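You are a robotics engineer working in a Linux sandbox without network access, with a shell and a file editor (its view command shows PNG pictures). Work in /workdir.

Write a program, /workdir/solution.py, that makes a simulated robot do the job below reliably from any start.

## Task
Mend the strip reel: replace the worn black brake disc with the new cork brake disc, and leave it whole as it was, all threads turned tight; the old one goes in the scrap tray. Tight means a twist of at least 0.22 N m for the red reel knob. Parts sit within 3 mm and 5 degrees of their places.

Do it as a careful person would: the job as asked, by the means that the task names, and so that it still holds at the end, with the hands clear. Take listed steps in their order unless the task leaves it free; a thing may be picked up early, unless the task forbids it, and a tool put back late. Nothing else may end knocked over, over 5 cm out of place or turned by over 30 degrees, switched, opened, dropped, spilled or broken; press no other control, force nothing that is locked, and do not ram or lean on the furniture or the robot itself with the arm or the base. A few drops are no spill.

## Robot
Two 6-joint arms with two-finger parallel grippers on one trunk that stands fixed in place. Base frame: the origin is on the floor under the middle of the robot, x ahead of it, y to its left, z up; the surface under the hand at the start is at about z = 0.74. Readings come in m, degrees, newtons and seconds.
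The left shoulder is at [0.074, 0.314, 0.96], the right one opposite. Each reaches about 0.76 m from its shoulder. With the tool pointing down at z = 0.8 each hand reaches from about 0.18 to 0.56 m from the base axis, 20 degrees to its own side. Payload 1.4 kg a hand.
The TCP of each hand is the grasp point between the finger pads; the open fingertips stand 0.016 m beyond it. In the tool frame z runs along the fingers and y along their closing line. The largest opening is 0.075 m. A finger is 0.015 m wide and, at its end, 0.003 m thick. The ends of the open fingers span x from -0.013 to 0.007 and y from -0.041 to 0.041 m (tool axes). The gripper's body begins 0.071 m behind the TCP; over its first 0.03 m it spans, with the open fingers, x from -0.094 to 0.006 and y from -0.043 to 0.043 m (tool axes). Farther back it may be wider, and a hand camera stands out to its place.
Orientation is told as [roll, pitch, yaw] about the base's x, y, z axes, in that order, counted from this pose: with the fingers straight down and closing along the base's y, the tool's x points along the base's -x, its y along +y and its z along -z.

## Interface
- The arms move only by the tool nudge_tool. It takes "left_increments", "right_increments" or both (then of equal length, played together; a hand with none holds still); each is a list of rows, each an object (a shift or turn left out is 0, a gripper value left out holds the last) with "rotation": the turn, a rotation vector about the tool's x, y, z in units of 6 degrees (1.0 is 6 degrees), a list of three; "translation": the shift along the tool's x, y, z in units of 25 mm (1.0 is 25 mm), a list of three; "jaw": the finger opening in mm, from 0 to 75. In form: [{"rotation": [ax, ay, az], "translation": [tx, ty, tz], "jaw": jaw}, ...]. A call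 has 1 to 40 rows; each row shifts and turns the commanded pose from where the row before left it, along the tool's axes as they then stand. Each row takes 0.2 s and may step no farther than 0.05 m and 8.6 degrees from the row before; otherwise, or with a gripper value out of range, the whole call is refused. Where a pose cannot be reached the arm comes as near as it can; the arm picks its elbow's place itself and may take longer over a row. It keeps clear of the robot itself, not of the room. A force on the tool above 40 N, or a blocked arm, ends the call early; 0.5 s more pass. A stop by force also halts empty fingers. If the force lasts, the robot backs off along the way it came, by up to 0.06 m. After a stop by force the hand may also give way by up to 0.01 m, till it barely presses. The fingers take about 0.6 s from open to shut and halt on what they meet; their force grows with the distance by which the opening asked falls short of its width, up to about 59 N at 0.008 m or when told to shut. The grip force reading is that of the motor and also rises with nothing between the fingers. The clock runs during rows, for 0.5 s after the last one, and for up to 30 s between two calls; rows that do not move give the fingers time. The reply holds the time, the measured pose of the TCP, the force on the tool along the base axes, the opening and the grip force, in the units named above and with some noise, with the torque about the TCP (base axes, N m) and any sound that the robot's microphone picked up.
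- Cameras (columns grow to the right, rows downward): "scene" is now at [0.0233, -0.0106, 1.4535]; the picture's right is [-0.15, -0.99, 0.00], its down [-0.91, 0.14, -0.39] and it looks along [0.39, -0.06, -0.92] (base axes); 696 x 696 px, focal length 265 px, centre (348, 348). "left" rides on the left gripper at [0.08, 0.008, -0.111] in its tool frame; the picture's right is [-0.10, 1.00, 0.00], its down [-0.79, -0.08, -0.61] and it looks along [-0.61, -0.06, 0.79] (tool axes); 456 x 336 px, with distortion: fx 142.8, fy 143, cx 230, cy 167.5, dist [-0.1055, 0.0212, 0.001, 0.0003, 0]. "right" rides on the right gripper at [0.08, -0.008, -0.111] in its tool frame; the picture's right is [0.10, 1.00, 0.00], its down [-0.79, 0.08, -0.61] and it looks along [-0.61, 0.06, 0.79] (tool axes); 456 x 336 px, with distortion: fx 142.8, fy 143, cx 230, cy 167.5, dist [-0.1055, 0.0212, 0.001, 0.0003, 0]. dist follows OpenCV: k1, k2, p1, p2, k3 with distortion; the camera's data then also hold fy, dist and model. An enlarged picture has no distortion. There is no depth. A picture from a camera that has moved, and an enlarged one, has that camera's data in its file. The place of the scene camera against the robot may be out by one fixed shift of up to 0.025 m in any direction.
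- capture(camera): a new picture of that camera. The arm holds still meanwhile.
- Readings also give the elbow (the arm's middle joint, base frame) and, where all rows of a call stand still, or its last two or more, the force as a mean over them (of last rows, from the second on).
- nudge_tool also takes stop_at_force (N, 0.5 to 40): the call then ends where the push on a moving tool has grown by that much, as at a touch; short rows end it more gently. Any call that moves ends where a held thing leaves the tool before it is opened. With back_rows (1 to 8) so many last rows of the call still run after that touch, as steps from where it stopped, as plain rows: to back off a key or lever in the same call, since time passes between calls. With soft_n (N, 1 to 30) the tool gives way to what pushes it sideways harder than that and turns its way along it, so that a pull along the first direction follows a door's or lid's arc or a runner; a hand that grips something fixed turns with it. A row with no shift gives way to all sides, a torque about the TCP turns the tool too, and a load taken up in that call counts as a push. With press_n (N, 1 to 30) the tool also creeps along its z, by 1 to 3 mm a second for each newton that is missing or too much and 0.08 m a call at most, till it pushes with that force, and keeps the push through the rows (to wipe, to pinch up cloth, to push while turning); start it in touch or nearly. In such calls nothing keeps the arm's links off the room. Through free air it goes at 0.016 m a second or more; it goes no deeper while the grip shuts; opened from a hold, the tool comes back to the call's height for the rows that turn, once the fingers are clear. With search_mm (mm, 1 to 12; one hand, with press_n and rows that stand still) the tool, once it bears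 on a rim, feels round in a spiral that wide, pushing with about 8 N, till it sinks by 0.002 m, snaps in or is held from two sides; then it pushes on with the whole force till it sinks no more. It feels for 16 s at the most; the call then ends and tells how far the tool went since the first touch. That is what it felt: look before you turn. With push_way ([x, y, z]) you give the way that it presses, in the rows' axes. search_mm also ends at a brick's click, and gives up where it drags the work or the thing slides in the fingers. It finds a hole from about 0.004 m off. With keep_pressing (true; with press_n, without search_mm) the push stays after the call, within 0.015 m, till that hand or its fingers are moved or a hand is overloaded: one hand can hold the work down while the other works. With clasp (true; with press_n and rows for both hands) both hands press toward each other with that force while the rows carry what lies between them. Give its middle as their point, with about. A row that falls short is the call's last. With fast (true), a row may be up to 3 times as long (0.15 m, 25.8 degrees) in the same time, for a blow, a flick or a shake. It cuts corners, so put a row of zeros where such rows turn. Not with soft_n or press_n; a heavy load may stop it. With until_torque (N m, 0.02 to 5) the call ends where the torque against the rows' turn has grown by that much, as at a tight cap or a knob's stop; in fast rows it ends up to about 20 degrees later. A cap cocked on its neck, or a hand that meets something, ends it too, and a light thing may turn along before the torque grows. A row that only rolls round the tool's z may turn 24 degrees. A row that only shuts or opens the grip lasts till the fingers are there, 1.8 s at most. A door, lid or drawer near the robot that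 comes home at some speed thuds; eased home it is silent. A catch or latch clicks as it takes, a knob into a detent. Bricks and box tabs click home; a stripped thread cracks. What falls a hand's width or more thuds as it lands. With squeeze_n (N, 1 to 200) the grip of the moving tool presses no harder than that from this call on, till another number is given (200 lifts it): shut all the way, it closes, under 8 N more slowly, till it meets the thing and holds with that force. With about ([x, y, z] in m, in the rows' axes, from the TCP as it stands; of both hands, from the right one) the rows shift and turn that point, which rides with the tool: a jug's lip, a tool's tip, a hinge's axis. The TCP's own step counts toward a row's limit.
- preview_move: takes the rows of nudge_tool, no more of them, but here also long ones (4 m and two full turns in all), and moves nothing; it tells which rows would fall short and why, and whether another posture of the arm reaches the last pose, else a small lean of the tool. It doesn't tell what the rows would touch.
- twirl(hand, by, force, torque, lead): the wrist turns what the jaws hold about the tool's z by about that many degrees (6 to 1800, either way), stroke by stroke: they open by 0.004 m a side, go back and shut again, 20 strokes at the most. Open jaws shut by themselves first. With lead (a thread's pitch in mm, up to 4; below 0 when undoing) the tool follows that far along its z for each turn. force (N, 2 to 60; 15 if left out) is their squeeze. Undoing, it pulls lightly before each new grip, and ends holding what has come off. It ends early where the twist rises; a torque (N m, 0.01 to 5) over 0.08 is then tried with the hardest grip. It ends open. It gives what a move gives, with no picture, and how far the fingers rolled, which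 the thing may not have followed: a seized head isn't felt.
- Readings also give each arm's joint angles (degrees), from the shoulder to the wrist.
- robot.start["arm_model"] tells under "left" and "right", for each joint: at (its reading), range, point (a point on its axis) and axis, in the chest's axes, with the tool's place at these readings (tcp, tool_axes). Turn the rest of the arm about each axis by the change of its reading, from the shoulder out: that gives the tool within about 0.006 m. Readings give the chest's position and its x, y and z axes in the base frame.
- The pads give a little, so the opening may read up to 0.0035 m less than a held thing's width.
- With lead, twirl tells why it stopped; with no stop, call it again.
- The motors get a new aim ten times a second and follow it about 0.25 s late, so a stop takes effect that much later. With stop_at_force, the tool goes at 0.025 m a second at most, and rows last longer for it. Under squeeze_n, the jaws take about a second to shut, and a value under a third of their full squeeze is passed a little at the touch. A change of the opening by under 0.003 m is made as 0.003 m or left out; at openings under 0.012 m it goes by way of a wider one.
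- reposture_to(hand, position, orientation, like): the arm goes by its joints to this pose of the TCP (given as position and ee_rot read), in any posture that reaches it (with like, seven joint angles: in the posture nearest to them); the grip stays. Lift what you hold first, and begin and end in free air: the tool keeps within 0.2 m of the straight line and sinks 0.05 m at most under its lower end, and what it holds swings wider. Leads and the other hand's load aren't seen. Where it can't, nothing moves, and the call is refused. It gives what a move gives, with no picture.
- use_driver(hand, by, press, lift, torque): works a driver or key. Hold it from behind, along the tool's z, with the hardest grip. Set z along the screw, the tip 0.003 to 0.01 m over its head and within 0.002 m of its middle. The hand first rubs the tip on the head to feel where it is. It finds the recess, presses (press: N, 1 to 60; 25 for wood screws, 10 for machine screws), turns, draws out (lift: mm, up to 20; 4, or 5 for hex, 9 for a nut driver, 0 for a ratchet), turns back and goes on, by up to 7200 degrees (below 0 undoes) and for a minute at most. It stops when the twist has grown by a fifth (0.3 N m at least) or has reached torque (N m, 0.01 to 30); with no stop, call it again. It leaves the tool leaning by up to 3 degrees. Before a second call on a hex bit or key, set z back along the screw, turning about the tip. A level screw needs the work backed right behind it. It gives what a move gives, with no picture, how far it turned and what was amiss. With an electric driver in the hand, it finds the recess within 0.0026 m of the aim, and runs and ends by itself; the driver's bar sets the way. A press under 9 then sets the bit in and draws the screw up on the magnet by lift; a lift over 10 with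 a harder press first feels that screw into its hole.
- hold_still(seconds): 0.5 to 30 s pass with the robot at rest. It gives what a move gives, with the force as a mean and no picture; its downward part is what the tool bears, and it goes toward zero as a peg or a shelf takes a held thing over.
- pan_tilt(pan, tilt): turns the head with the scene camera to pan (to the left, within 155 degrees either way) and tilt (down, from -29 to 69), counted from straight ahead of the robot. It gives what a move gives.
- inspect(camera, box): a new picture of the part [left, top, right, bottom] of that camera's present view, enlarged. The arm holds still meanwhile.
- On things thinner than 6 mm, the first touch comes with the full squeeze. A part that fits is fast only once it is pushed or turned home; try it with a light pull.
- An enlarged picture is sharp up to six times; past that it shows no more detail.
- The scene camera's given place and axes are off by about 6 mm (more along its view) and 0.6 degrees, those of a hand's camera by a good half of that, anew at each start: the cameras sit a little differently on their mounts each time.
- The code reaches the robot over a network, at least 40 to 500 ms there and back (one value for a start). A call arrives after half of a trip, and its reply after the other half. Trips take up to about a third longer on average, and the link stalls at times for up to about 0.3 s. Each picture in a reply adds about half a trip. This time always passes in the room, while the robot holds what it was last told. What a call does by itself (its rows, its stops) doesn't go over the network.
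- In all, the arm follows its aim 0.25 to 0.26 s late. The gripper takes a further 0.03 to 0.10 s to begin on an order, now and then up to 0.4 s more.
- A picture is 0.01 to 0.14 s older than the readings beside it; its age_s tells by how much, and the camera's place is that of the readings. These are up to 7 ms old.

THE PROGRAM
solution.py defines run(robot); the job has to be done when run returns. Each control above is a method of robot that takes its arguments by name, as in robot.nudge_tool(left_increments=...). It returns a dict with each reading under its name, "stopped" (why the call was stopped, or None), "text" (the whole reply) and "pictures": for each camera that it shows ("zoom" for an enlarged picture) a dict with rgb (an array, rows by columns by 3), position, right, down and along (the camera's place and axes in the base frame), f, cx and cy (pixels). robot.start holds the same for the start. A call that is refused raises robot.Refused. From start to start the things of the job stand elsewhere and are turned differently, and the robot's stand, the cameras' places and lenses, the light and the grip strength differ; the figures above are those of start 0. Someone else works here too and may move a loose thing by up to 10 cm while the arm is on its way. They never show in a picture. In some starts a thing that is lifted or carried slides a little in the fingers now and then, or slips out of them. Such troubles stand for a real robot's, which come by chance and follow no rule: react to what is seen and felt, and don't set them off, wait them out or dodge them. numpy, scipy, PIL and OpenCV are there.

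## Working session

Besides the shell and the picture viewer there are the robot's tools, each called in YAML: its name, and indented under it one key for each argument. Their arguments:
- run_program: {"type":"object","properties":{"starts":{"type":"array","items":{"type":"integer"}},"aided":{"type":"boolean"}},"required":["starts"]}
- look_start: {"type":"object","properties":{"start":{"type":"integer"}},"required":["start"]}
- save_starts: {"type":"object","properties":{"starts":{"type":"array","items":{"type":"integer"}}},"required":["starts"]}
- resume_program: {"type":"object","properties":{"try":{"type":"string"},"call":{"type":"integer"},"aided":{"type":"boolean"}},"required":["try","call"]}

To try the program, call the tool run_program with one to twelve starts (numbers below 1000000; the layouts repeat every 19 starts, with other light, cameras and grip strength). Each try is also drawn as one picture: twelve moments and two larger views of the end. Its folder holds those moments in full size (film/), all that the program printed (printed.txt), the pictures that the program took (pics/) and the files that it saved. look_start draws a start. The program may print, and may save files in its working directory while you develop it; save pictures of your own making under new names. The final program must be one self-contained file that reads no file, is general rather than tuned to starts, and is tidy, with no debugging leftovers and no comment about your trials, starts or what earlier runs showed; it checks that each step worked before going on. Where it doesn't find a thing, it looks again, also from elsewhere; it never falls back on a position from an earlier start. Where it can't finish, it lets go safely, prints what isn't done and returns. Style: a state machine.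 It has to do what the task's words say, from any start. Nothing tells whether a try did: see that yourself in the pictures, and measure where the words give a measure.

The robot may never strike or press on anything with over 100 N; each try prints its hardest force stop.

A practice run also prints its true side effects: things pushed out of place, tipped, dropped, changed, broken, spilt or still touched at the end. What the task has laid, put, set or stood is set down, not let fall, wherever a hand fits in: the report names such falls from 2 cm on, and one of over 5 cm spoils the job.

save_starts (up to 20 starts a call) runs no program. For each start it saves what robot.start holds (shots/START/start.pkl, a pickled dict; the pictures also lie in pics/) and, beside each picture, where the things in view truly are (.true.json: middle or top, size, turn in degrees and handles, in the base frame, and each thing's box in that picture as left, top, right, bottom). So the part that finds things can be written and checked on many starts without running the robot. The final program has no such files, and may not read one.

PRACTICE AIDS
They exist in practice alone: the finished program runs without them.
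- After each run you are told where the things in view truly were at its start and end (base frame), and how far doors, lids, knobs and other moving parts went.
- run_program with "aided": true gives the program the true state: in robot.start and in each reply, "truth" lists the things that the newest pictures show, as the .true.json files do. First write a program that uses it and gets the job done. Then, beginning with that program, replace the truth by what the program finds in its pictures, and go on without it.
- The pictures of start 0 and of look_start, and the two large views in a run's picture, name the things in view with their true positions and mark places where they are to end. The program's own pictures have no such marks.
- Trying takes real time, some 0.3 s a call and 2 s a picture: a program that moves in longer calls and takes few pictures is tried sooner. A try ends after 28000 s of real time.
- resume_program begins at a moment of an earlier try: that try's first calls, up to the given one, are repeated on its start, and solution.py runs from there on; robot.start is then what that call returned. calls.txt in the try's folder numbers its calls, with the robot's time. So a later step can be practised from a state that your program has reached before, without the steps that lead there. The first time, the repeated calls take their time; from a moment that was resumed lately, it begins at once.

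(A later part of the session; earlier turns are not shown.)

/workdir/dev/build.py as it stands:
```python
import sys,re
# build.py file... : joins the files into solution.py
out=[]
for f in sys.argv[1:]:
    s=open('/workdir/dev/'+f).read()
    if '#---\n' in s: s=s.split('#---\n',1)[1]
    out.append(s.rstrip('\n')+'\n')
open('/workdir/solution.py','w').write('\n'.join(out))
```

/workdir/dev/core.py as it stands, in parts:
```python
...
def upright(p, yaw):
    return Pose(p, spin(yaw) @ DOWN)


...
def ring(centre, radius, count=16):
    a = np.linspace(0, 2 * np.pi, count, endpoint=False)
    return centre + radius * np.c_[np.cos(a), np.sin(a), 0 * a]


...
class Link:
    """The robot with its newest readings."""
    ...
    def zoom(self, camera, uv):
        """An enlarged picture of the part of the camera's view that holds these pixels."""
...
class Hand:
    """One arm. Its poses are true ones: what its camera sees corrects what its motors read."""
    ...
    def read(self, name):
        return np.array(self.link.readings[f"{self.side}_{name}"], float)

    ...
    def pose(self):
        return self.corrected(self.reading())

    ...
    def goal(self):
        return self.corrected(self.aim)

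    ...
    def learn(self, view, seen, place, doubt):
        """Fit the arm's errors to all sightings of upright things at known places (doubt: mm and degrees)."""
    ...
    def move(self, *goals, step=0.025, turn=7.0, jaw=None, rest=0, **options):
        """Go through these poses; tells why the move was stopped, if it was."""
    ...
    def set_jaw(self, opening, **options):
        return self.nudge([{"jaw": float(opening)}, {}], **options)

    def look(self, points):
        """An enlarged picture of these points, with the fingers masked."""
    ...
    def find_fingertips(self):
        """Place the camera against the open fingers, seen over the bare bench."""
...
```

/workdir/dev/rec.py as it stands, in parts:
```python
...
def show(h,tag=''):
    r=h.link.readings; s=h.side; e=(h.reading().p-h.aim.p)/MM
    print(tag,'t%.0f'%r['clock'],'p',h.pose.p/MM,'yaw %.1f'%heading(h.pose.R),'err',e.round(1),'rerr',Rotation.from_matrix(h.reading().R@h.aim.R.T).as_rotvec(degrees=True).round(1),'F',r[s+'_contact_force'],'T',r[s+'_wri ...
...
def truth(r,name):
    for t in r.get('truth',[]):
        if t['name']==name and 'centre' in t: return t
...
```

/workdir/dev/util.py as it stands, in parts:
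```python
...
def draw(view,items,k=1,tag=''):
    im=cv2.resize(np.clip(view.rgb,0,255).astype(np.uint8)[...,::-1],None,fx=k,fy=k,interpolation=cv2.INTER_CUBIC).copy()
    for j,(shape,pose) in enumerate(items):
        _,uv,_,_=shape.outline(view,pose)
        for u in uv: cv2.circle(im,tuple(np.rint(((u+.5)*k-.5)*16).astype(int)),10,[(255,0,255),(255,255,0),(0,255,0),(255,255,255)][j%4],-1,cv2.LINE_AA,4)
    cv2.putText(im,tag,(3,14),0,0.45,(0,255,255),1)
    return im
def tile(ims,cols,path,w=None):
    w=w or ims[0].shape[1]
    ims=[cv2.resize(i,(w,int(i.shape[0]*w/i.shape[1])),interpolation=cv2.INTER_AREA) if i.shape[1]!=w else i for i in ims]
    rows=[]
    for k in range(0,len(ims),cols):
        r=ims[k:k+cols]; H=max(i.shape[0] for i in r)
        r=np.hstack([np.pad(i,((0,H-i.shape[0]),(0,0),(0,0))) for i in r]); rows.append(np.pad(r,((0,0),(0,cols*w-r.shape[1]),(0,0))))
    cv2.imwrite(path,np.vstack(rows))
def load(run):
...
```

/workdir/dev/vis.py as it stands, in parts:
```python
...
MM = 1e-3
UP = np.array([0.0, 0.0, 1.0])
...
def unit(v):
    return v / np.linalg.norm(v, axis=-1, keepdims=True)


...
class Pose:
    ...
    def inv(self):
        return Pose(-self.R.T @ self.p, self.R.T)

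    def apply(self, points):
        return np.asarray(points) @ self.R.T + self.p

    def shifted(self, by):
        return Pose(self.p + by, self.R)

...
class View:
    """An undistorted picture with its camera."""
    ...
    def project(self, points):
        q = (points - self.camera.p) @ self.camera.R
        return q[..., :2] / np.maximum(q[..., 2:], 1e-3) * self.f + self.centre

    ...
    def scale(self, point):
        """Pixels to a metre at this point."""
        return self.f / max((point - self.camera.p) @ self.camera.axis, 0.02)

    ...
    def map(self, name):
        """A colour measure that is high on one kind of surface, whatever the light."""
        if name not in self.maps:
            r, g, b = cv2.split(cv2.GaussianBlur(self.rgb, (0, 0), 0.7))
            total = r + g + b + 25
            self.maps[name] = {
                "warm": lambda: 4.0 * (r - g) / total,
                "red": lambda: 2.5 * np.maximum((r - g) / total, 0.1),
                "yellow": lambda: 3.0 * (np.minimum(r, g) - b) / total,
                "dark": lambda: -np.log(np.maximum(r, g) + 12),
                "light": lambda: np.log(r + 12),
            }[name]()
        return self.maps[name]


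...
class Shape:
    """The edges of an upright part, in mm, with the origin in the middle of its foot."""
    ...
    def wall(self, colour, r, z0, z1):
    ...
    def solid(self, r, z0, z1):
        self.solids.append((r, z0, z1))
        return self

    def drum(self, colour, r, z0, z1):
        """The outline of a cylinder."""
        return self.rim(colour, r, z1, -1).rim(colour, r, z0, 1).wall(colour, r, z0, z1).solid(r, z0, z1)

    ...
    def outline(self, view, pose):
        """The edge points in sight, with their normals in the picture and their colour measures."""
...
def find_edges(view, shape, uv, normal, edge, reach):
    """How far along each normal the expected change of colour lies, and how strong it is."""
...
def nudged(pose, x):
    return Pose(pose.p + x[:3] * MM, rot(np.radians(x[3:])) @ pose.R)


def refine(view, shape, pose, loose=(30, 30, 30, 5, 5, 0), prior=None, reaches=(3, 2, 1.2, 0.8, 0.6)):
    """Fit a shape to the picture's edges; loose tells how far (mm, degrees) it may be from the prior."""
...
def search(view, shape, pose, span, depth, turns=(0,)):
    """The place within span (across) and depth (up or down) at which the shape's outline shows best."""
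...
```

```bash
cd /workdir; head -c 4500 runs/005_start18/printed.txt
```

```text
True [-1.41 -1.52 -4.06]
see [-11.71   4.95  -1.82] [5.84 0.78] 0.93 -> [-0.    0.03 -0.  ] [0.02 0.03] slack 25 [10.4, 27.3, 0.0, 89.1, 63.4, 89.8, 10.3]
see [ 1.21 -4.93  2.29] [-0.8  -0.38] 0.88 -> [-0.04 -0.47  0.38] [-0.35  0.04] slack 7 [7.6, 48.1, 0.0, 56.3, 81.1, 88.3, 8.0]
see [-0.78  0.6   1.4 ] [-0.1  -0.12] 0.92 -> [-0.26  0.18  0.78] [-0.08  0.02] slack 16 [13.2, 37.5, 0.0, 75.4, 72.4, 88.6, -31.8]
see [ 0.07 -2.2   1.36] [-0.41  0.12] 0.86 -> [ 0.15 -1.11  0.83] [-0.21 -0.07] slack 16 [4.2, 36.2, 0.0, 77.6, 71.7, 88.6, 49.3]
see [-0.69 -1.38 -0.07] [0.08 0.09] 0.91 -> [-0.53 -1.09 -0.06] [0.06 0.07] slack 15 [8.0, 39.6, 0.0, 72.8, 72.8, 88.6, 13.1]
 t29 p [426.33 229.79 854.09] yaw 0.3 err [-0.1  0.9  1.1] rerr [-0.   0.1  0.3] F [0.5, 0.6, 1.2] T [0.03, -0.01, 0.0] w 75.0 0.0 
see [-0.85 -0.97 -0.21] [0.13 0.01] 0.88 -> [-0.46 -0.82 -0.1 ] [0.07 0.02] slack 22 [8.2, 41.1, 0.0, 78.1, 66.1, 88.6, 13.1]
 t31 p [426.65 229.95 854.1 ] yaw 0.3 err [0.1 0.8 1.2] rerr [-0.  -0.   0.3] F [0.7, -1.5, 0.4] T [0.01, -0.04, 0.01] w 75.0 0.1 
grip t36 p [427.16 229.75 853.28] yaw 0.3 err [0.6 0.6 0.4] rerr [-0.2 -0.2  0.3] F [-1.1, 0.5, 0.9] T [0.01, -0.05, -0.01] w 37.1 25.9 
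fingers rolled: -180.0 | strokes: 3
twirl t64 p [428.44 230.97 854.68] yaw 60.9 err [ 4.3  3.3 -0.4] rerr [ 5.7 -1.6 60.7] F [0.1, 0.0, -1.1] T [-0.02, -0.02, 0.02] w 56.8 0.0 
{'name': 'red reel knob', 'centre': [0.427, 0.23, 0.848], 'size': [0.038, 0.038, 0.02], 'yaw': 90.0, 'tilt': 0, 'foot_top_z': [0.838, 0.858]}
fingers rolled: -180.0 | strokes: 3
twirl t95 p [428.84 230.21 851.99] yaw 60.3 err [ 4.6  2.5 -3. ] rerr [ 5.9 -3.3 60. ] F [-1.2, -0.2, 0.7] T [0.0, 0.02, 0.01] w 56.6 0.1 
{'name': 'red reel knob', 'centre': [0.427, 0.23, 0.849], 'size': [0.038, 0.038, 0.02], 'yaw': -91.0, 'tilt': 0, 'foot_top_z': [0.839, 0.859]}
fingers rolled: -180.0 | strokes: 3
twirl t129 p [427.59 229.11 849.12] yaw 60.3 err [ 3.3  1.4 -5.9] rerr [ 6.4 -3.7 60. ] F [-0.2, -0.2, 1.0] T [-0.02, 0.0, 0.0] w 56.4 0.0 
{'name': 'red reel knob', 'centre': [0.427, 0.23, 0.85], 'size': [0.038, 0.038, 0.02], 'yaw': 89.0, 'tilt': 0, 'foot_top_z': [0.84, 0.86]}
fingers rolled: -180.0 | strokes: 3
twirl t161 p [427.61 229.65 846.17] yaw 60.0 err [ 3.2  1.9 -8.8] rerr [ 7.2 -5.1 59.6] F [-0.3, 0.1, 0.1] T [0.0, -0.01, 0.01] w 55.3 0.0 
{'name': 'red reel knob', 'centre': [0.427, 0.23, 0.85], 'size': [0.038, 0.038, 0.02], 'yaw': -91.0, 'tilt': 0, 'foot_top_z': [0.84, 0.86]}
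fingers rolled: -180.0 | strokes: 3
twirl t202 p [427.87 230.16 844.67] yaw 60.0 err [  3.4   2.4 -10.3] rerr [ 7.8 -5.7 59.5] F [0.1, -0.2, 0.6] T [0.0, 0.0, -0.01] w 75.0 0.0 
{'name': 'red reel knob', 'centre': [0.427, 0.23, 0.851], 'size': [0.038, 0.038, 0.02], 'yaw': 90.0, 'tilt': 0, 'foot_top_z': [0.841, 0.861]}
fingers rolled: -180.0 | strokes: 3
twirl t237 p [428.45 230.61 843.01] yaw 59.4 err [  3.9   2.8 -11.9] rerr [ 8.1 -6.6 58.9] F [0.4, 0.7, 0.5] T [0.02, -0.02, -0.02] w 54.7 0.0 
{'name': 'red reel knob', 'centre': [0.427, 0.23, 0.852], 'size': [0.038, 0.038, 0.02], 'yaw': -91.0, 'tilt': 0, 'foot_top_z': [0.842, 0.862]}
fingers rolled: -180.0 | strokes: 3
twirl t272 p [428.12 229.95 840.56] yaw 58.5 err [  3.5   2.1 -14.3] rerr [ 8.6 -7.2 57.9] F [0.0, 0.1, -0.5] T [0.0, -0.01, 0.0] w 54.6 0.1 
{'name': 'red reel knob', 'centre': [0.427, 0.23, 0.852], 'size': [0.038, 0.038, 0.02], 'yaw': 89.0, 'tilt': 0, 'foot_top_z': [0.842, 0.862]}
fingers rolled: -180.0 | strokes: 3
twirl t306 p [429.1 231.3 838.2] yaw 58.0 err [  4.4   3.4 -16.6] rerr [ 9.  -8.  57.4] F [-1.1, -0.7, -0.7] T [0.02, -0.03, 0.0] w 54.1 0.1 
{'name': 'red reel knob', 'centre': [0.427, 0.23, 0.853], 'size': [0.038, 0.038, 0.02], 'yaw': -92.0, 'tilt': 0, 'foot_top_z': [0.843, 0.863]}
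lift t309 p [428.91 232.01 866.94] yaw 58.1 err [-0.2  0.7 -1.3] rerr [0.  0.  0.1] F [0.2, 0.3, -0.6] T [0.02, -0.02, 0.01] w 54.1 0.0 
 t312 p [329.74 379.31 890.14] yaw 0.3 err [-0.2 -0.7  0.2] rerr [-0.3 -0.1  0.4] F [0.8, 0.6, -0.9] T [0.04, 0.0, 0.01] w 54.1 0.0 
 t315 p [328.82 379.62 769.77] yaw 0.1 err [-1.2 -0.4 -0.2] rerr [-0.2 -0.   0.2] F [-0.1, -0.5, 0.3] T [0.02, 0.01, 0.01] w 54.1 0.0 
stopped in row 7 (left hand): the force on the tool changed by as much as was asked; the commanded pose now lies on the row's line, as far along as the tool got
touch t317 p [328.85 380.34 756.91] yaw 0.2 err [0. 0. 0.] rerr [0. 0. 0.] F [0.5, 0.3, 1.1] T [0.02, -0.05, 0.0] w 54.1 0.1 stopped in row 7 (left hand): the force on the tool changed 
```

```bash
cd /workdir/dev
cat > e2.py <<'EOF'
#---
FL=Shape().drum('warm',70,0,2.5).solid(19,51,71).solid(22,8,31)
def run(robot):
    link=Link(robot); L=Hand(link,'left'); R=Hand(link,'right')
    k=np.array(truth(robot.start,'red reel knob')['centre']); base=np.r_[k[:2],0.787]
    R.move(upright([0.22,-0.5,0.98],-30))
    L.move(upright([0.33,0.38,0.93],0),upright([0.33,0.38,0.84],0))
    print(L.find_fingertips(),(L.mount.p-L.given_mount.p)/MM)
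    L.move(upright([0.33,0.38,0.9],0))
    def see():
        v=L.look(ring(base,0.09)); p=search(v,FL,Pose(base),0.025,0.012); p,q=refine(v,FL,p)
        return L.learn(v,p,base,(.8,.8,.5,.25))
    for d,yaw in [([-0.03,0,.05],0),([0.02,0,.05],0),([0,0,.045],-70),([0,0,.045],60),([0,0,.04],0)]:
        L.move(upright(k+d,yaw),rest=2); p=see()
    at=lambda z,yaw=0,d=(0,0): upright([k[0]+d[0],k[1]+d[1],z],yaw)
    def tr(name):
        t=truth(link('capture',camera='left'),name); return t and (t['centre'],t['yaw'],t['tilt'])
    z=0.854
    L.move(at(0.89,-80),at(z,-80),jaw=50)
    for i in range(24):
        L.set_jaw(0,squeeze_n=25); w=L.width
        if i==0:
            for a in range(-78,-50,3): L.move(at(z,a),rest=2); show(L,'  break')
        z+=1.25e-3*150/360
        L.move(at(z,70)); f0=L.read('contact_force')[2]; z0=L.pose.p[2]; t0=L.read('wrist_torque')[2]
        L.move(at(z+0.004,70),rest=2); rose=(L.pose.p[2]-z0)/MM
        print(i,'w %.1f'%w,'tz',t0,'f',f0,L.read('contact_force'),'rose %.1f'%rose,tr('red reel knob'))
        if rose>3 and L.read('contact_force')[2]>-3: break
        L.move(at(z,70),jaw=50,rest=2); L.move(at(z,-80))
    def shots(z,r=0.04):
        L.look(ring(base,0.085)); L.look(np.r_[ring(np.r_[k[:2],z],r),ring(np.r_[k[:2],0.85],r/2)])
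    def scene():
        p=robot.start['pictures']['scene']; v=View(p); link.zoom('scene',v.project(np.r_[ring(np.r_[k[:2],.75],0.07),ring(np.r_[k[:2],.86],0.02)]))
    def park(xy,zt,name,r):
        L.move(at(L.goal.p[2],0)); L.look(ring(L.pose.p+UP*(.74-zt),r+0.012))
        L.move(upright([*xy,L.goal.p[2]],0)); show(L,name); L.look(ring(L.pose.p+UP*(.74-zt),r+0.012)); print(tr(name)); scene()
        L.move(upright([*xy,zt+0.01],0)); L.move(upright([*xy,zt-0.008],0),step=0.003,stop_at_force=4); show(L,'touch')
        L.set_jaw(70); L.move(L.goal.shifted([0,0,0.04])); L.look(ring(np.r_[xy,0.75],r+0.02)); print(tr(name))
        L.move(upright([*xy,0.9],0),at(0.9),rest=2)
    L.move(at(z+0.02,70),step=0.005); shots(0.85,0.03)
    park((0.36,0.36),0.756,'red reel knob',0.02); shots(0.83,0.03)
    for name,zg,z0,zup,xy,r in [('yellow brake spring',0.837,0.818,0.885,(0.30,0.33),0.015),('black star keeper',0.818,0.795,0.893,(0.44,0.45),0.07),('brass coil reel',0.813,0.787,0.895,(0.29,0.47),0.07),('worn black brake disc',0.792,0.776,0.885,(0.27,0.25),0.03)]:
        L.move(at(zg),step=0.012,rest=2); L.look(ring(np.r_[k[:2],z0+0.01],r+0.012))
        L.set_jaw(0,squeeze_n=30); show(L,'grip'); print(tr(name))
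        for zz in np.linspace(zg,zup,4)[1:]:
            L.move(at(zz),step=0.006); show(L,'  up')
        shots(zup-(zg-z0),r+0.01)
        L.move(at(zup,0,(0.05,0)),rest=2); shots(0.79,0.04)
        park(xy,0.74+zg-z0,name,r); shots(0.8,0.04)
    L.move(at(0.86,0,(0.03,0)),rest=2); shots(0.8,0.04)
    L.move(at(0.87,0,(0.0,0)),rest=2); shots(0.83,0.02)
EOF
python3 build.py vis.py core.py e2.py rec.py
```

```text
(no output)
```

run_program:
  starts: [18]
  aided: true

```text
start 18: the program ran to its end; ended at 541 s after 269 calls; force stops 0; side effects: none; picture: runs/006_start18/film.png
truly, at the start (base frame, m): new cork brake disc middle [0.378, -0.027, 0.745], turned 42.0 degrees; brass coil reel middle [0.427, 0.23, 0.799], turned -90.0 degrees; black star keeper middle [0.427, 0.23, 0.806], turned -90.0 degrees; yellow brake spring middle [0.427, 0.23, 0.828], turned -90.0 degrees; red reel knob middle [0.427, 0.23, 0.848], turned -90.0 degrees; scrap tray top [0.341, 0.108, 0.744], turned 163.0 degrees; yellow plug middle [0.335, -0.442, 0.747], turned 1.0 degrees; white plug middle [0.251, -0.442, 0.747], turned 1.0 degrees; scrap tray middle [0.341, 0.108, 0.752], turned 163.0 degrees
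truly, at the end (base frame, m): new cork brake disc middle [0.378, -0.027, 0.745], turned 42.0 degrees; brass coil reel middle [0.289, 0.477, 0.752], turned -90.0 degrees; black star keeper middle [0.437, 0.455, 0.752], turned -90.0 degrees; yellow brake spring middle [0.301, 0.332, 0.75], turned -90.0 degrees; red reel knob middle [0.448, 0.372, 0.759], turned 26.0 degrees; worn black brake disc middle [0.272, 0.248, 0.745], turned -90.0 degrees; scrap tray top [0.341, 0.108, 0.744], turned 163.0 degrees; scrap tray middle [0.341, 0.108, 0.752], turned 163.0 degrees; white plug middle [0.251, -0.442, 0.747], turned 1.0 degrees; yellow plug middle [0.335, -0.442, 0.747], turned 1.0 degrees; strip reel leaflet middle [0.72, 0.138, 0.873], turned -74.0 degrees
r [0. 0. 0.] rerr [0. 0. 0.] F [-0.4, 0.0, -0.2] T [0.02, -0.02, 0.01] w 45.2 31.2 stopped in row 5 (left hand): the force on the tool changed by as much as was asked; the commanded pose now lies on the row's line, as far along as the tool got
([0.437, 0.455, 0.752], -90.0, 0)
grip t464 p [426.87 228.97 812.22] yaw -0.2 err [-0.1 -1.  -0.8] rerr [ 0.1 -0.  -0.2] F [0.6, 0.1, 0.8] T [0.1, -0.02, -0.01] w 29.8 26.6 
([0.427, 0.23, 0.799], -90.0, 0)
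  up t467 p [427.33 228.35 836.35] yaw -0.2 err [ 0.3 -1.6 -4. ] rerr [ 0.1  0.1 -0.2] F [-0.5, 0.5, -3.9] T [-0.03, 0.02, -0.03] w 29.8 26.6 
  up t469 p [428.42 228.33 862.4 ] yaw -0.2 err [ 1.4 -1.6 -5.2] rerr [ 0.1 -0.3 -0.2] F [-0.7, 0.7, -4.5] T [0.02, 0.01, -0.01] w 29.8 26.4 
  up t471 p [429.32 228.52 890.35] yaw -0.2 err [ 2.3 -1.5 -4.6] rerr [-0.  -0.5 -0.2] F [3.2, 0.1, -4.4] T [-0.01, -0.02, 0.01] w 29.8 26.3 
brass coil reel t481 p [291.89 468.76 891.85] yaw -0.0 err [ 1.9 -1.2 -3.1] rerr [ 0.  -0.5  0. ] F [0.7, -0.5, -3.4] T [0.0, 0.0, 0.02] w 29.8 26.2 
([0.287, 0.477, 0.876], -90.0, 1)
touch t487 p [292.29 470.38 767.59] yaw -0.0 err [0. 0. 0.] rerr [0. 0. 0.] F [-0.1, -1.0, -1.1] T [0.08, 0.01, -0.03] w 29.8 26.3 stopped in row 4 (left hand): the force on the tool changed by as much as was asked; the commanded pose now lies on the row's line, as far along as the tool got
([0.289, 0.477, 0.752], -90.0, 0)
grip t503 p [424.57 228.47 793.54] yaw -0.3 err [-2.4 -1.5  1.5] rerr [ 0.1  0.6 -0.3] F [0.3, 0.5, 0.7] T [-0.01, 0.0, -0.02] w 52.9 31.0 
([0.427, 0.23, 0.782], -90.0, 0)
  up t506 p [424.65 228.36 821.4 ] yaw -0.3 err [-2.3 -1.6 -1.6] rerr [ 0.1  0.7 -0.3] F [-0.1, 0.8, -0.9] T [0.0, -0.01, -0.02] w 52.9 31.7 
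  up t508 p [425.23 228.14 852.48] yaw -0.3 err [-1.7 -1.8 -1.5] rerr [ 0.1  0.7 -0.3] F [0.5, -0.1, -0.3] T [0.0, -0.01, -0.01] w 52.9 31.4 
  up t510 p [425.12 228.53 883.37] yaw -0.3 err [-1.8 -1.4 -1.6] rerr [ 0.1  0.6 -0.3] F [0.6, 0.4, -1.5] T [0.0, 0.0, 0.01] w 52.9 31.2 
worn black brake disc t519 p [269.34 249.75 885.49] yaw -0.2 err [-0.6 -0.2  0.5] rerr [-0.2  0.5 -0.2] F [2.2, -0.1, -0.1] T [0.02, 0.06, -0.02] w 52.9 31.1 
([0.271, 0.249, 0.87], -90.0, 0)
touch t525 p [267.86 248.7  759.35] yaw -0.1 err [0. 0. 0.] rerr [0. 0. 0.] F [0.2, -0.4, -1.0] T [-0.01, 0.02, 0.01] w 52.9 31.4 stopped in row 5 (left hand): the force on the tool changed by as much as was asked; the commanded pose now lies on the row's line, as far along as the tool got
([0.272, 0.248, 0.745], -90.0, 0)
```

```bash
cd /workdir; head -c 4300 runs/006_start18/printed.txt | cut -c1-150
```

```text
True [-1.41 -1.52 -4.06]
  break t37 p [426.88 231.25 853.93] yaw -79.0 err [-0.1  1.3 -0.2] rerr [-0.1 -0.1 -1. ] F [-0.1, 1.0, 0.3] T [0.02, 0.02, -0.1] w 36.7 20.5 
  break t39 p [427.11 231.52 854.11] yaw -76.1 err [0.1 1.6 0. ] rerr [ 0.1  0.3 -1.1] F [-0.9, 0.5, 0.3] T [0.06, 0.11, -0.07] w 36.7 26.4 
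  break t40 p [427.14 230.78 853.63] yaw -73.2 err [ 0.1  0.8 -0.5] rerr [ 0.2 -0.  -1.2] F [-1.6, 2.0, -0.1] T [-0.04, -0.13, -0.13] w 36.7 25.9 
  break t42 p [427.17 231.35 853.56] yaw -70.5 err [ 0.1  1.4 -0.5] rerr [ 0.2  0.  -1.5] F [0.6, 0.4, 1.6] T [-0.04, 0.37, -0.12] w 36.7 25.5 
  break t43 p [427.28 231.43 853.66] yaw -67.3 err [ 0.3  1.5 -0.4] rerr [ 0.2  0.1 -1.3] F [-1.4, 0.1, 0.0] T [0.02, 0.06, -0.05] w 36.7 25.8 
  break t45 p [427.19 231.31 853.86] yaw -64.0 err [ 0.2  1.3 -0.2] rerr [ 0.1  0.  -1. ] F [0.0, 0.5, -0.1] T [-0.03, 0.04, -0.04] w 36.7 25.6 
  break t46 p [427.28 231.39 853.78] yaw -60.8 err [ 0.3  1.4 -0.3] rerr [ 0.2  0.1 -0.8] F [-1.2, 0.5, -0.1] T [-0.01, -0.01, -0.02] w 36.7 26.0 
  break t48 p [427.36 231.25 853.8 ] yaw -57.6 err [ 0.4  1.3 -0.2] rerr [ 0.2  0.1 -0.6] F [-1.4, -0.3, -0.4] T [0.03, 0.0, -0.02] w 36.7 26.0 
  break t50 p [427.36 231.1  853.75] yaw -54.8 err [ 0.3  1.1 -0.3] rerr [ 0.2  0.  -0.8] F [-0.1, 0.6, 0.4] T [-0.04, 0.3, -0.06] w 36.7 25.6 
  break t51 p [427.35 230.94 853.7 ] yaw -51.9 err [ 0.3  1.  -0.3] rerr [ 0.1  0.  -0.9] F [-1.5, 0.2, 0.4] T [-0.01, 0.03, -0.03] w 36.6 25.8 
0 w 36.7 tz -0.01 f 3.1 [ 1.2 -1.9 -5.9] rose 0.5 ([0.427, 0.23, 0.848], 58.0, 0)
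1 w 37.1 tz -0.01 f 2.2 [-0.5 -2.9 -8.3] rose 0.6 ([0.427, 0.23, 0.849], -151.0, 0)
2 w 36.9 tz -0.02 f 1.8 [-0.7 -1.2 -6.1] rose 0.5 ([0.427, 0.23, 0.849], -2.0, 0)
3 w 36.7 tz -0.04 f 0.3 [-1.4 -2.9 -9.4] rose 0.9 ([0.427, 0.23, 0.85], 147.0, 0)
4 w 37.2 tz -0.07 f 1.2 [-0.6 -3.2 -6.3] rose 0.5 ([0.427, 0.23, 0.85], -64.0, 0)
5 w 36.7 tz -0.04 f -0.7 [-2.9 -4.8 -9. ] rose 0.9 ([0.427, 0.23, 0.851], 85.0, 0)
6 w 36.7 tz -0.05 f -0.6 [-1.7 -5.7 -7.3] rose 0.4 ([0.427, 0.23, 0.851], -126.0, 0)
7 w 37.4 tz -0.03 f 0.2 [-2.1 -5.3 -8.8] rose 0.7 ([0.427, 0.23, 0.852], 21.0, 0)
8 w 37.1 tz -0.08 f 1.3 [-1.7 -7.  -8.5] rose 0.7 ([0.427, 0.23, 0.852], 169.0, 0)
9 w 36.7 tz -0.03 f -0.5 [ 0.6 -7.3 -7. ] rose 0.3 ([0.427, 0.23, 0.853], -51.0, 0)
10 w 36.7 tz -0.04 f -0.6 [-2.6 -8.8 -7.4] rose 0.7 ([0.427, 0.23, 0.853], 85.0, 0)
11 w 37.1 tz -0.05 f 0.1 [-2.9 -9.6 -8.2] rose 0.8 ([0.427, 0.23, 0.854], -145.0, 0)
12 w 36.7 tz -0.03 f 0.5 [-2.6 -8.8 -7.2] rose 1.0 ([0.427, 0.23, 0.854], -31.0, 0)
13 w 37.1 tz -0.08 f -9.1 [ -3.  -10.2 -12.7] rose 1.6 ([0.427, 0.23, 0.855], 68.0, 0)
14 w 37.1 tz -0.05 f -5.4 [ -0.5 -11.2 -13.2] rose 0.6 ([0.427, 0.23, 0.855], 156.0, 0)
15 w 37.1 tz -0.05 f -3.2 [ -2.2  -9.7 -11.1] rose 1.2 ([0.427, 0.23, 0.855], -150.0, 0)
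16 w 36.7 tz -0.08 f -5.9 [ -3.5 -12.4 -14.5] rose 0.4 ([0.427, 0.23, 0.855], -98.0, 0)
17 w 36.9 tz -0.03 f -1.0 [-0.5  0.2 -0.3] rose -3.2 ([0.431, 0.255, 0.856], -51.0, 6)
18 w 0.0 tz -0.02 f 0.6 [-0.3  0.4 -0.7] rose 3.6 ([0.448, 0.372, 0.759], 26.0, 90)
red reel knob t369 p [363.86 376.48 881.11] yaw -0.0 err [ 3.9 16.3 -2.8] rerr [ 0.2  0.2 -0.1] F [1.0, 0.2, 0.5] T [0.0, 0.01, 0.01] w 0.0 38.8 
([0.448, 0.372, 0.759], 26.0, 90)
touch t375 p [364.65 378.33 755.24] yaw -0.1 err [0. 0. 0.] rerr [0. 0. 0.] F [1.0, 0.3, 1.0] T [-0.03, -0.02, -0.03] w 0.0 38.6 stopped in row 5 (lef
([0.448, 0.372, 0.759], 26.0, 90)
grip t391 p [426.91 228.55 836.75] yaw 0.1 err [-0.1 -1.4 -0.2] rerr [-0.1  0.1  0.1] F [-0.4, -0.3, 0.1] T [0.01, 0.01, -0.02] w 21.9 31.1 
([0.427, 0.229, 0.828], -90.0, 0)
  up t393 p [426.95 228.55 851.45] yaw 0.1 err [-0.  -1.4 -1.5] rerr [-0.1  0.1  0.1] F [-0.7, 0.0, -0.4] T [0.01, -0.02, 0.02] w 21.9 31.3 
  up t395 p [427.49 229.04 866.83] yaw 0.2 err [ 0.5 -0.9 -2.1] rerr [-0.2  0.1  0.2] F [-0.1, 0.6, -1.8] T [-0.01, 0.02, -0.03] w 21.9 31.4 
  up t396 p [427.74 228.93 883.43] yaw 0.2 err [ 0.8 -1.  -1.5] rerr [-0.1  0.1  0.2] F [0.6, -0.6, -0.8] T [0.03, 0.01, -0.01] w 21.9 31.4 
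yellow brake spring t405 p [300.66 328.93 884.93] yaw 0.1 err [ 0.7 -1.  -0.1] rerr [-0.1  0.3  0.1] F [2.1, -0.4, -0.7] T
```

```bash
cd /workdir/dev; cat > t4.py <<'EOF'
from util import *
log,vs=load('006_start18')
print(len(vs))
tile([draw(v,[],1,f'{i}') for i,v in enumerate(vs) if i>=6],9,'../v/a.png',200)
EOF
python3 t4.py
```

```text
62
```

View /workdir/v/a.png

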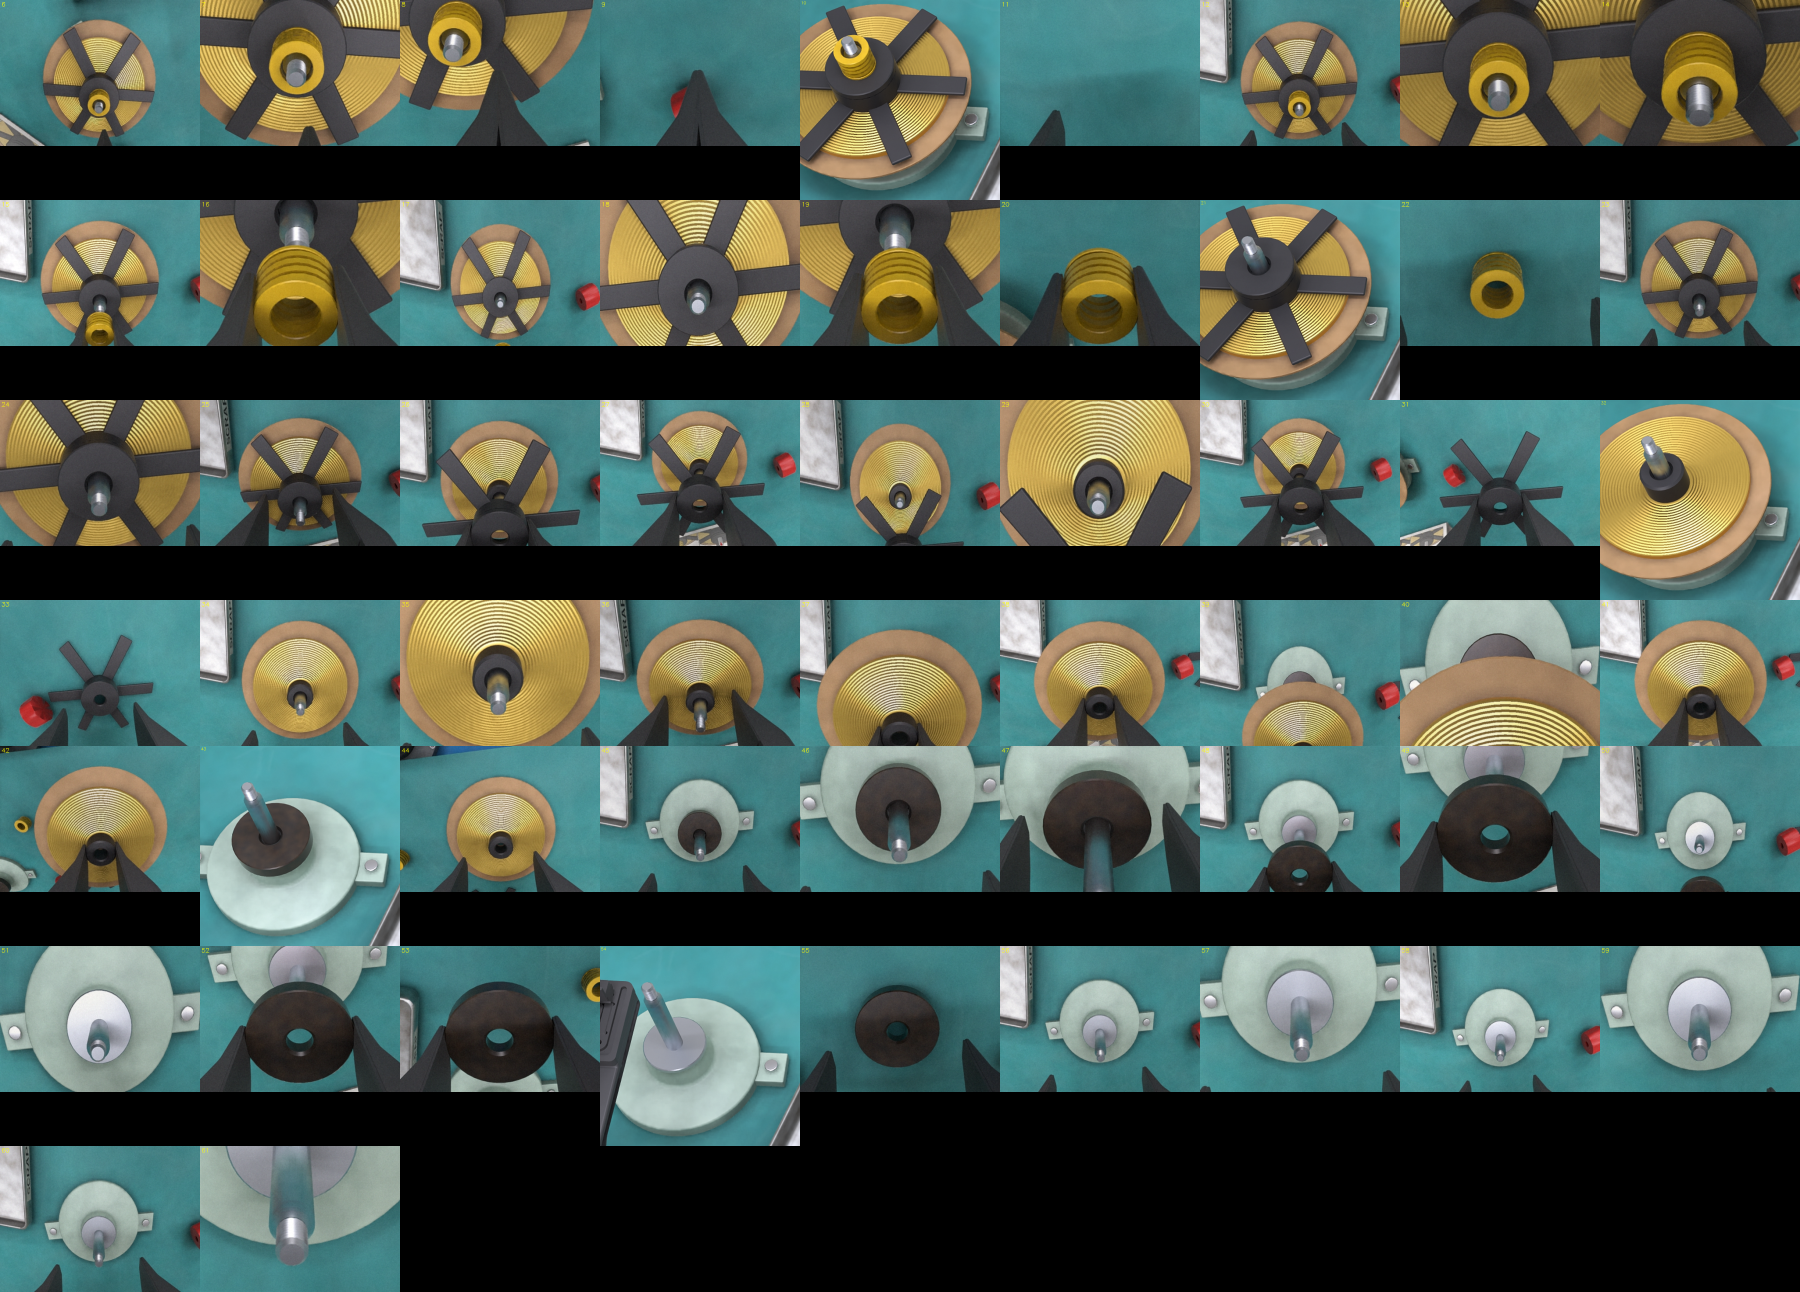

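```bash
cd /workdir/dev; python3 - <<'EOF'
s=open('vis.py').read()
s=s.replace('''                "dark": lambda''','''                "steel": lambda: 6.0 * np.minimum((r + b - 2 * g) / total, 0.04),
                "dark": lambda''')
open('vis.py','w').write(s)
EOF
cat > cal.py <<'EOF'
from util import *
from vis import *
def calib(shape,items,fixed,names=None,rounds=1):
    # items: (view,pose); fixed: {edge:(sr,sz)} priors
    E=len(shape.edges); N=len(items); A=[];b=[];ed=[]; poses=[]
    for i,(v,p) in enumerate(items):
        p,q=refine(v,shape,p,loose=(30,30,30,5,5,getattr(shape,'turns',0))); poses.append((p,q))
        pts,uv,n,e=shape.outline(v,p); off,st=find_edges(v,shape,uv,n,e,max(3,1.3*MM*v.scale(p.p)))
        f=lambda P,pp:(n*(v.project(pp.apply(P))-uv)).sum(1)
        J=np.zeros((len(pts),6*N+2*E))
        for k in range(6): J[:,6*i+k]=f(pts,nudged(p,np.eye(6)[k]*0.01))/0.01
        out=unit(pts*[1,1,0]+1e-12)
        J[np.arange(len(pts)),6*N+2*e]=f(pts+out*1e-5,p)/0.01; J[np.arange(len(pts)),6*N+2*e+1]=f(pts+UP*1e-5,p)/0.01
        ok=st>0.12; A.append(J[ok]); b.append(off[ok]); ed.append(e[ok])
    A=np.vstack(A); b=np.concatenate(b); ed=np.concatenate(ed)
    pr=np.r_[np.tile([30,30,30,5,5,1e-3],N),np.concatenate([fixed.get(k,(1,1)) for k in range(E)])]
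    x=np.zeros(A.shape[1])
    for wd in(4,3,2,1.5,1,1,.7,.7):
        w=1/(1+((A@x-b)/wd)**2)**2; H=A.T@(A*w[:,None])+np.diag(1/pr**2); x=np.linalg.solve(H,A.T@(w*b))
    sd=np.sqrt(np.diag(np.linalg.inv(H)))
    for k in range(E):
        m=ed==k
        if m.sum(): print(k,shape.edges[k][0],'n',m.sum(),'dr %.2f(%.2f) dz %.2f(%.2f)'%(x[6*N+2*k],sd[6*N+2*k],x[6*N+2*k+1],sd[6*N+2*k+1]),'mad %.2f'%np.median(abs((A@x-b)[m])))
    return poses
EOF
cat > t5.py <<'EOF'
from cal import *
log,vs=load('006_start18')
S=Shape().drum('warm',60,0,10).drum('steel',22,33,36).drum('steel',4,100,108).wall('steel',6,40,98).solid(6,36,100)
ims=[]; items=[]
for i in(50,51,56,57,58,59,60,54):
    v=vs[i]; B=Shape().drum('warm',60,0,10)
    p=search(v,B,Pose([.427,.23,.74]),0.02,0.012); p,q=refine(v,B,p,loose=(30,30,30,.3,.3,0)); print(i,p.p/MM,q); items.append((v,p))
    if i in(57,51,54): ims.append(draw(v,[(S,p)],2))
calib(S,items,{0:(1e-3,1e-3)})
ims+= [draw(vs[i],[],2) for i in(61,14,29)]
tile(ims,3,'../v/a.png',560)
EOF
python3 t5.py
```

```text
50 [431.53 229.55 715.6 ] 0.8625
51 [431.42 229.51 715.63] 0.7884615384615384
56 [434.41 230.81 714.27] 0.7411764705882353
57 [434.25 230.8  714.33] 0.7962962962962963
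58 [431.87 230.51 717.13] 0.86875
59 [431.84 230.44 717.1 ] 0.8103448275862069
60 [434.1  228.39 717.18] 0.711764705882353
54 [466.17 268.8  662.52] 0.6764705882352942
0 warm n 776 dr -0.00(0.00) dz -0.00(0.00) mad 0.09
1 warm n 103 dr 0.04(0.11) dz -1.14(0.42) mad 0.19
2 warm n 29 dr 0.18(0.10) dz 0.00(1.00) mad 0.08
3 steel n 157 dr 1.50(0.09) dz 1.01(0.51) mad 0.15
4 steel n 142 dr 1.17(0.09) dz 3.06(0.42) mad 0.20
5 steel n 12 dr 1.28(0.15) dz 0.00(1.00) mad 0.24
6 steel n 78 dr 0.15(0.13) dz 0.48(0.68) mad 1.02
7 steel n 81 dr 0.40(0.09) dz -0.11(0.58) mad 0.21
8 steel n 49 dr 0.39(0.06) dz -0.00(1.00) mad 0.48
9 steel n 24 dr -0.60(0.11) dz -0.00(1.00) mad 1.27
```

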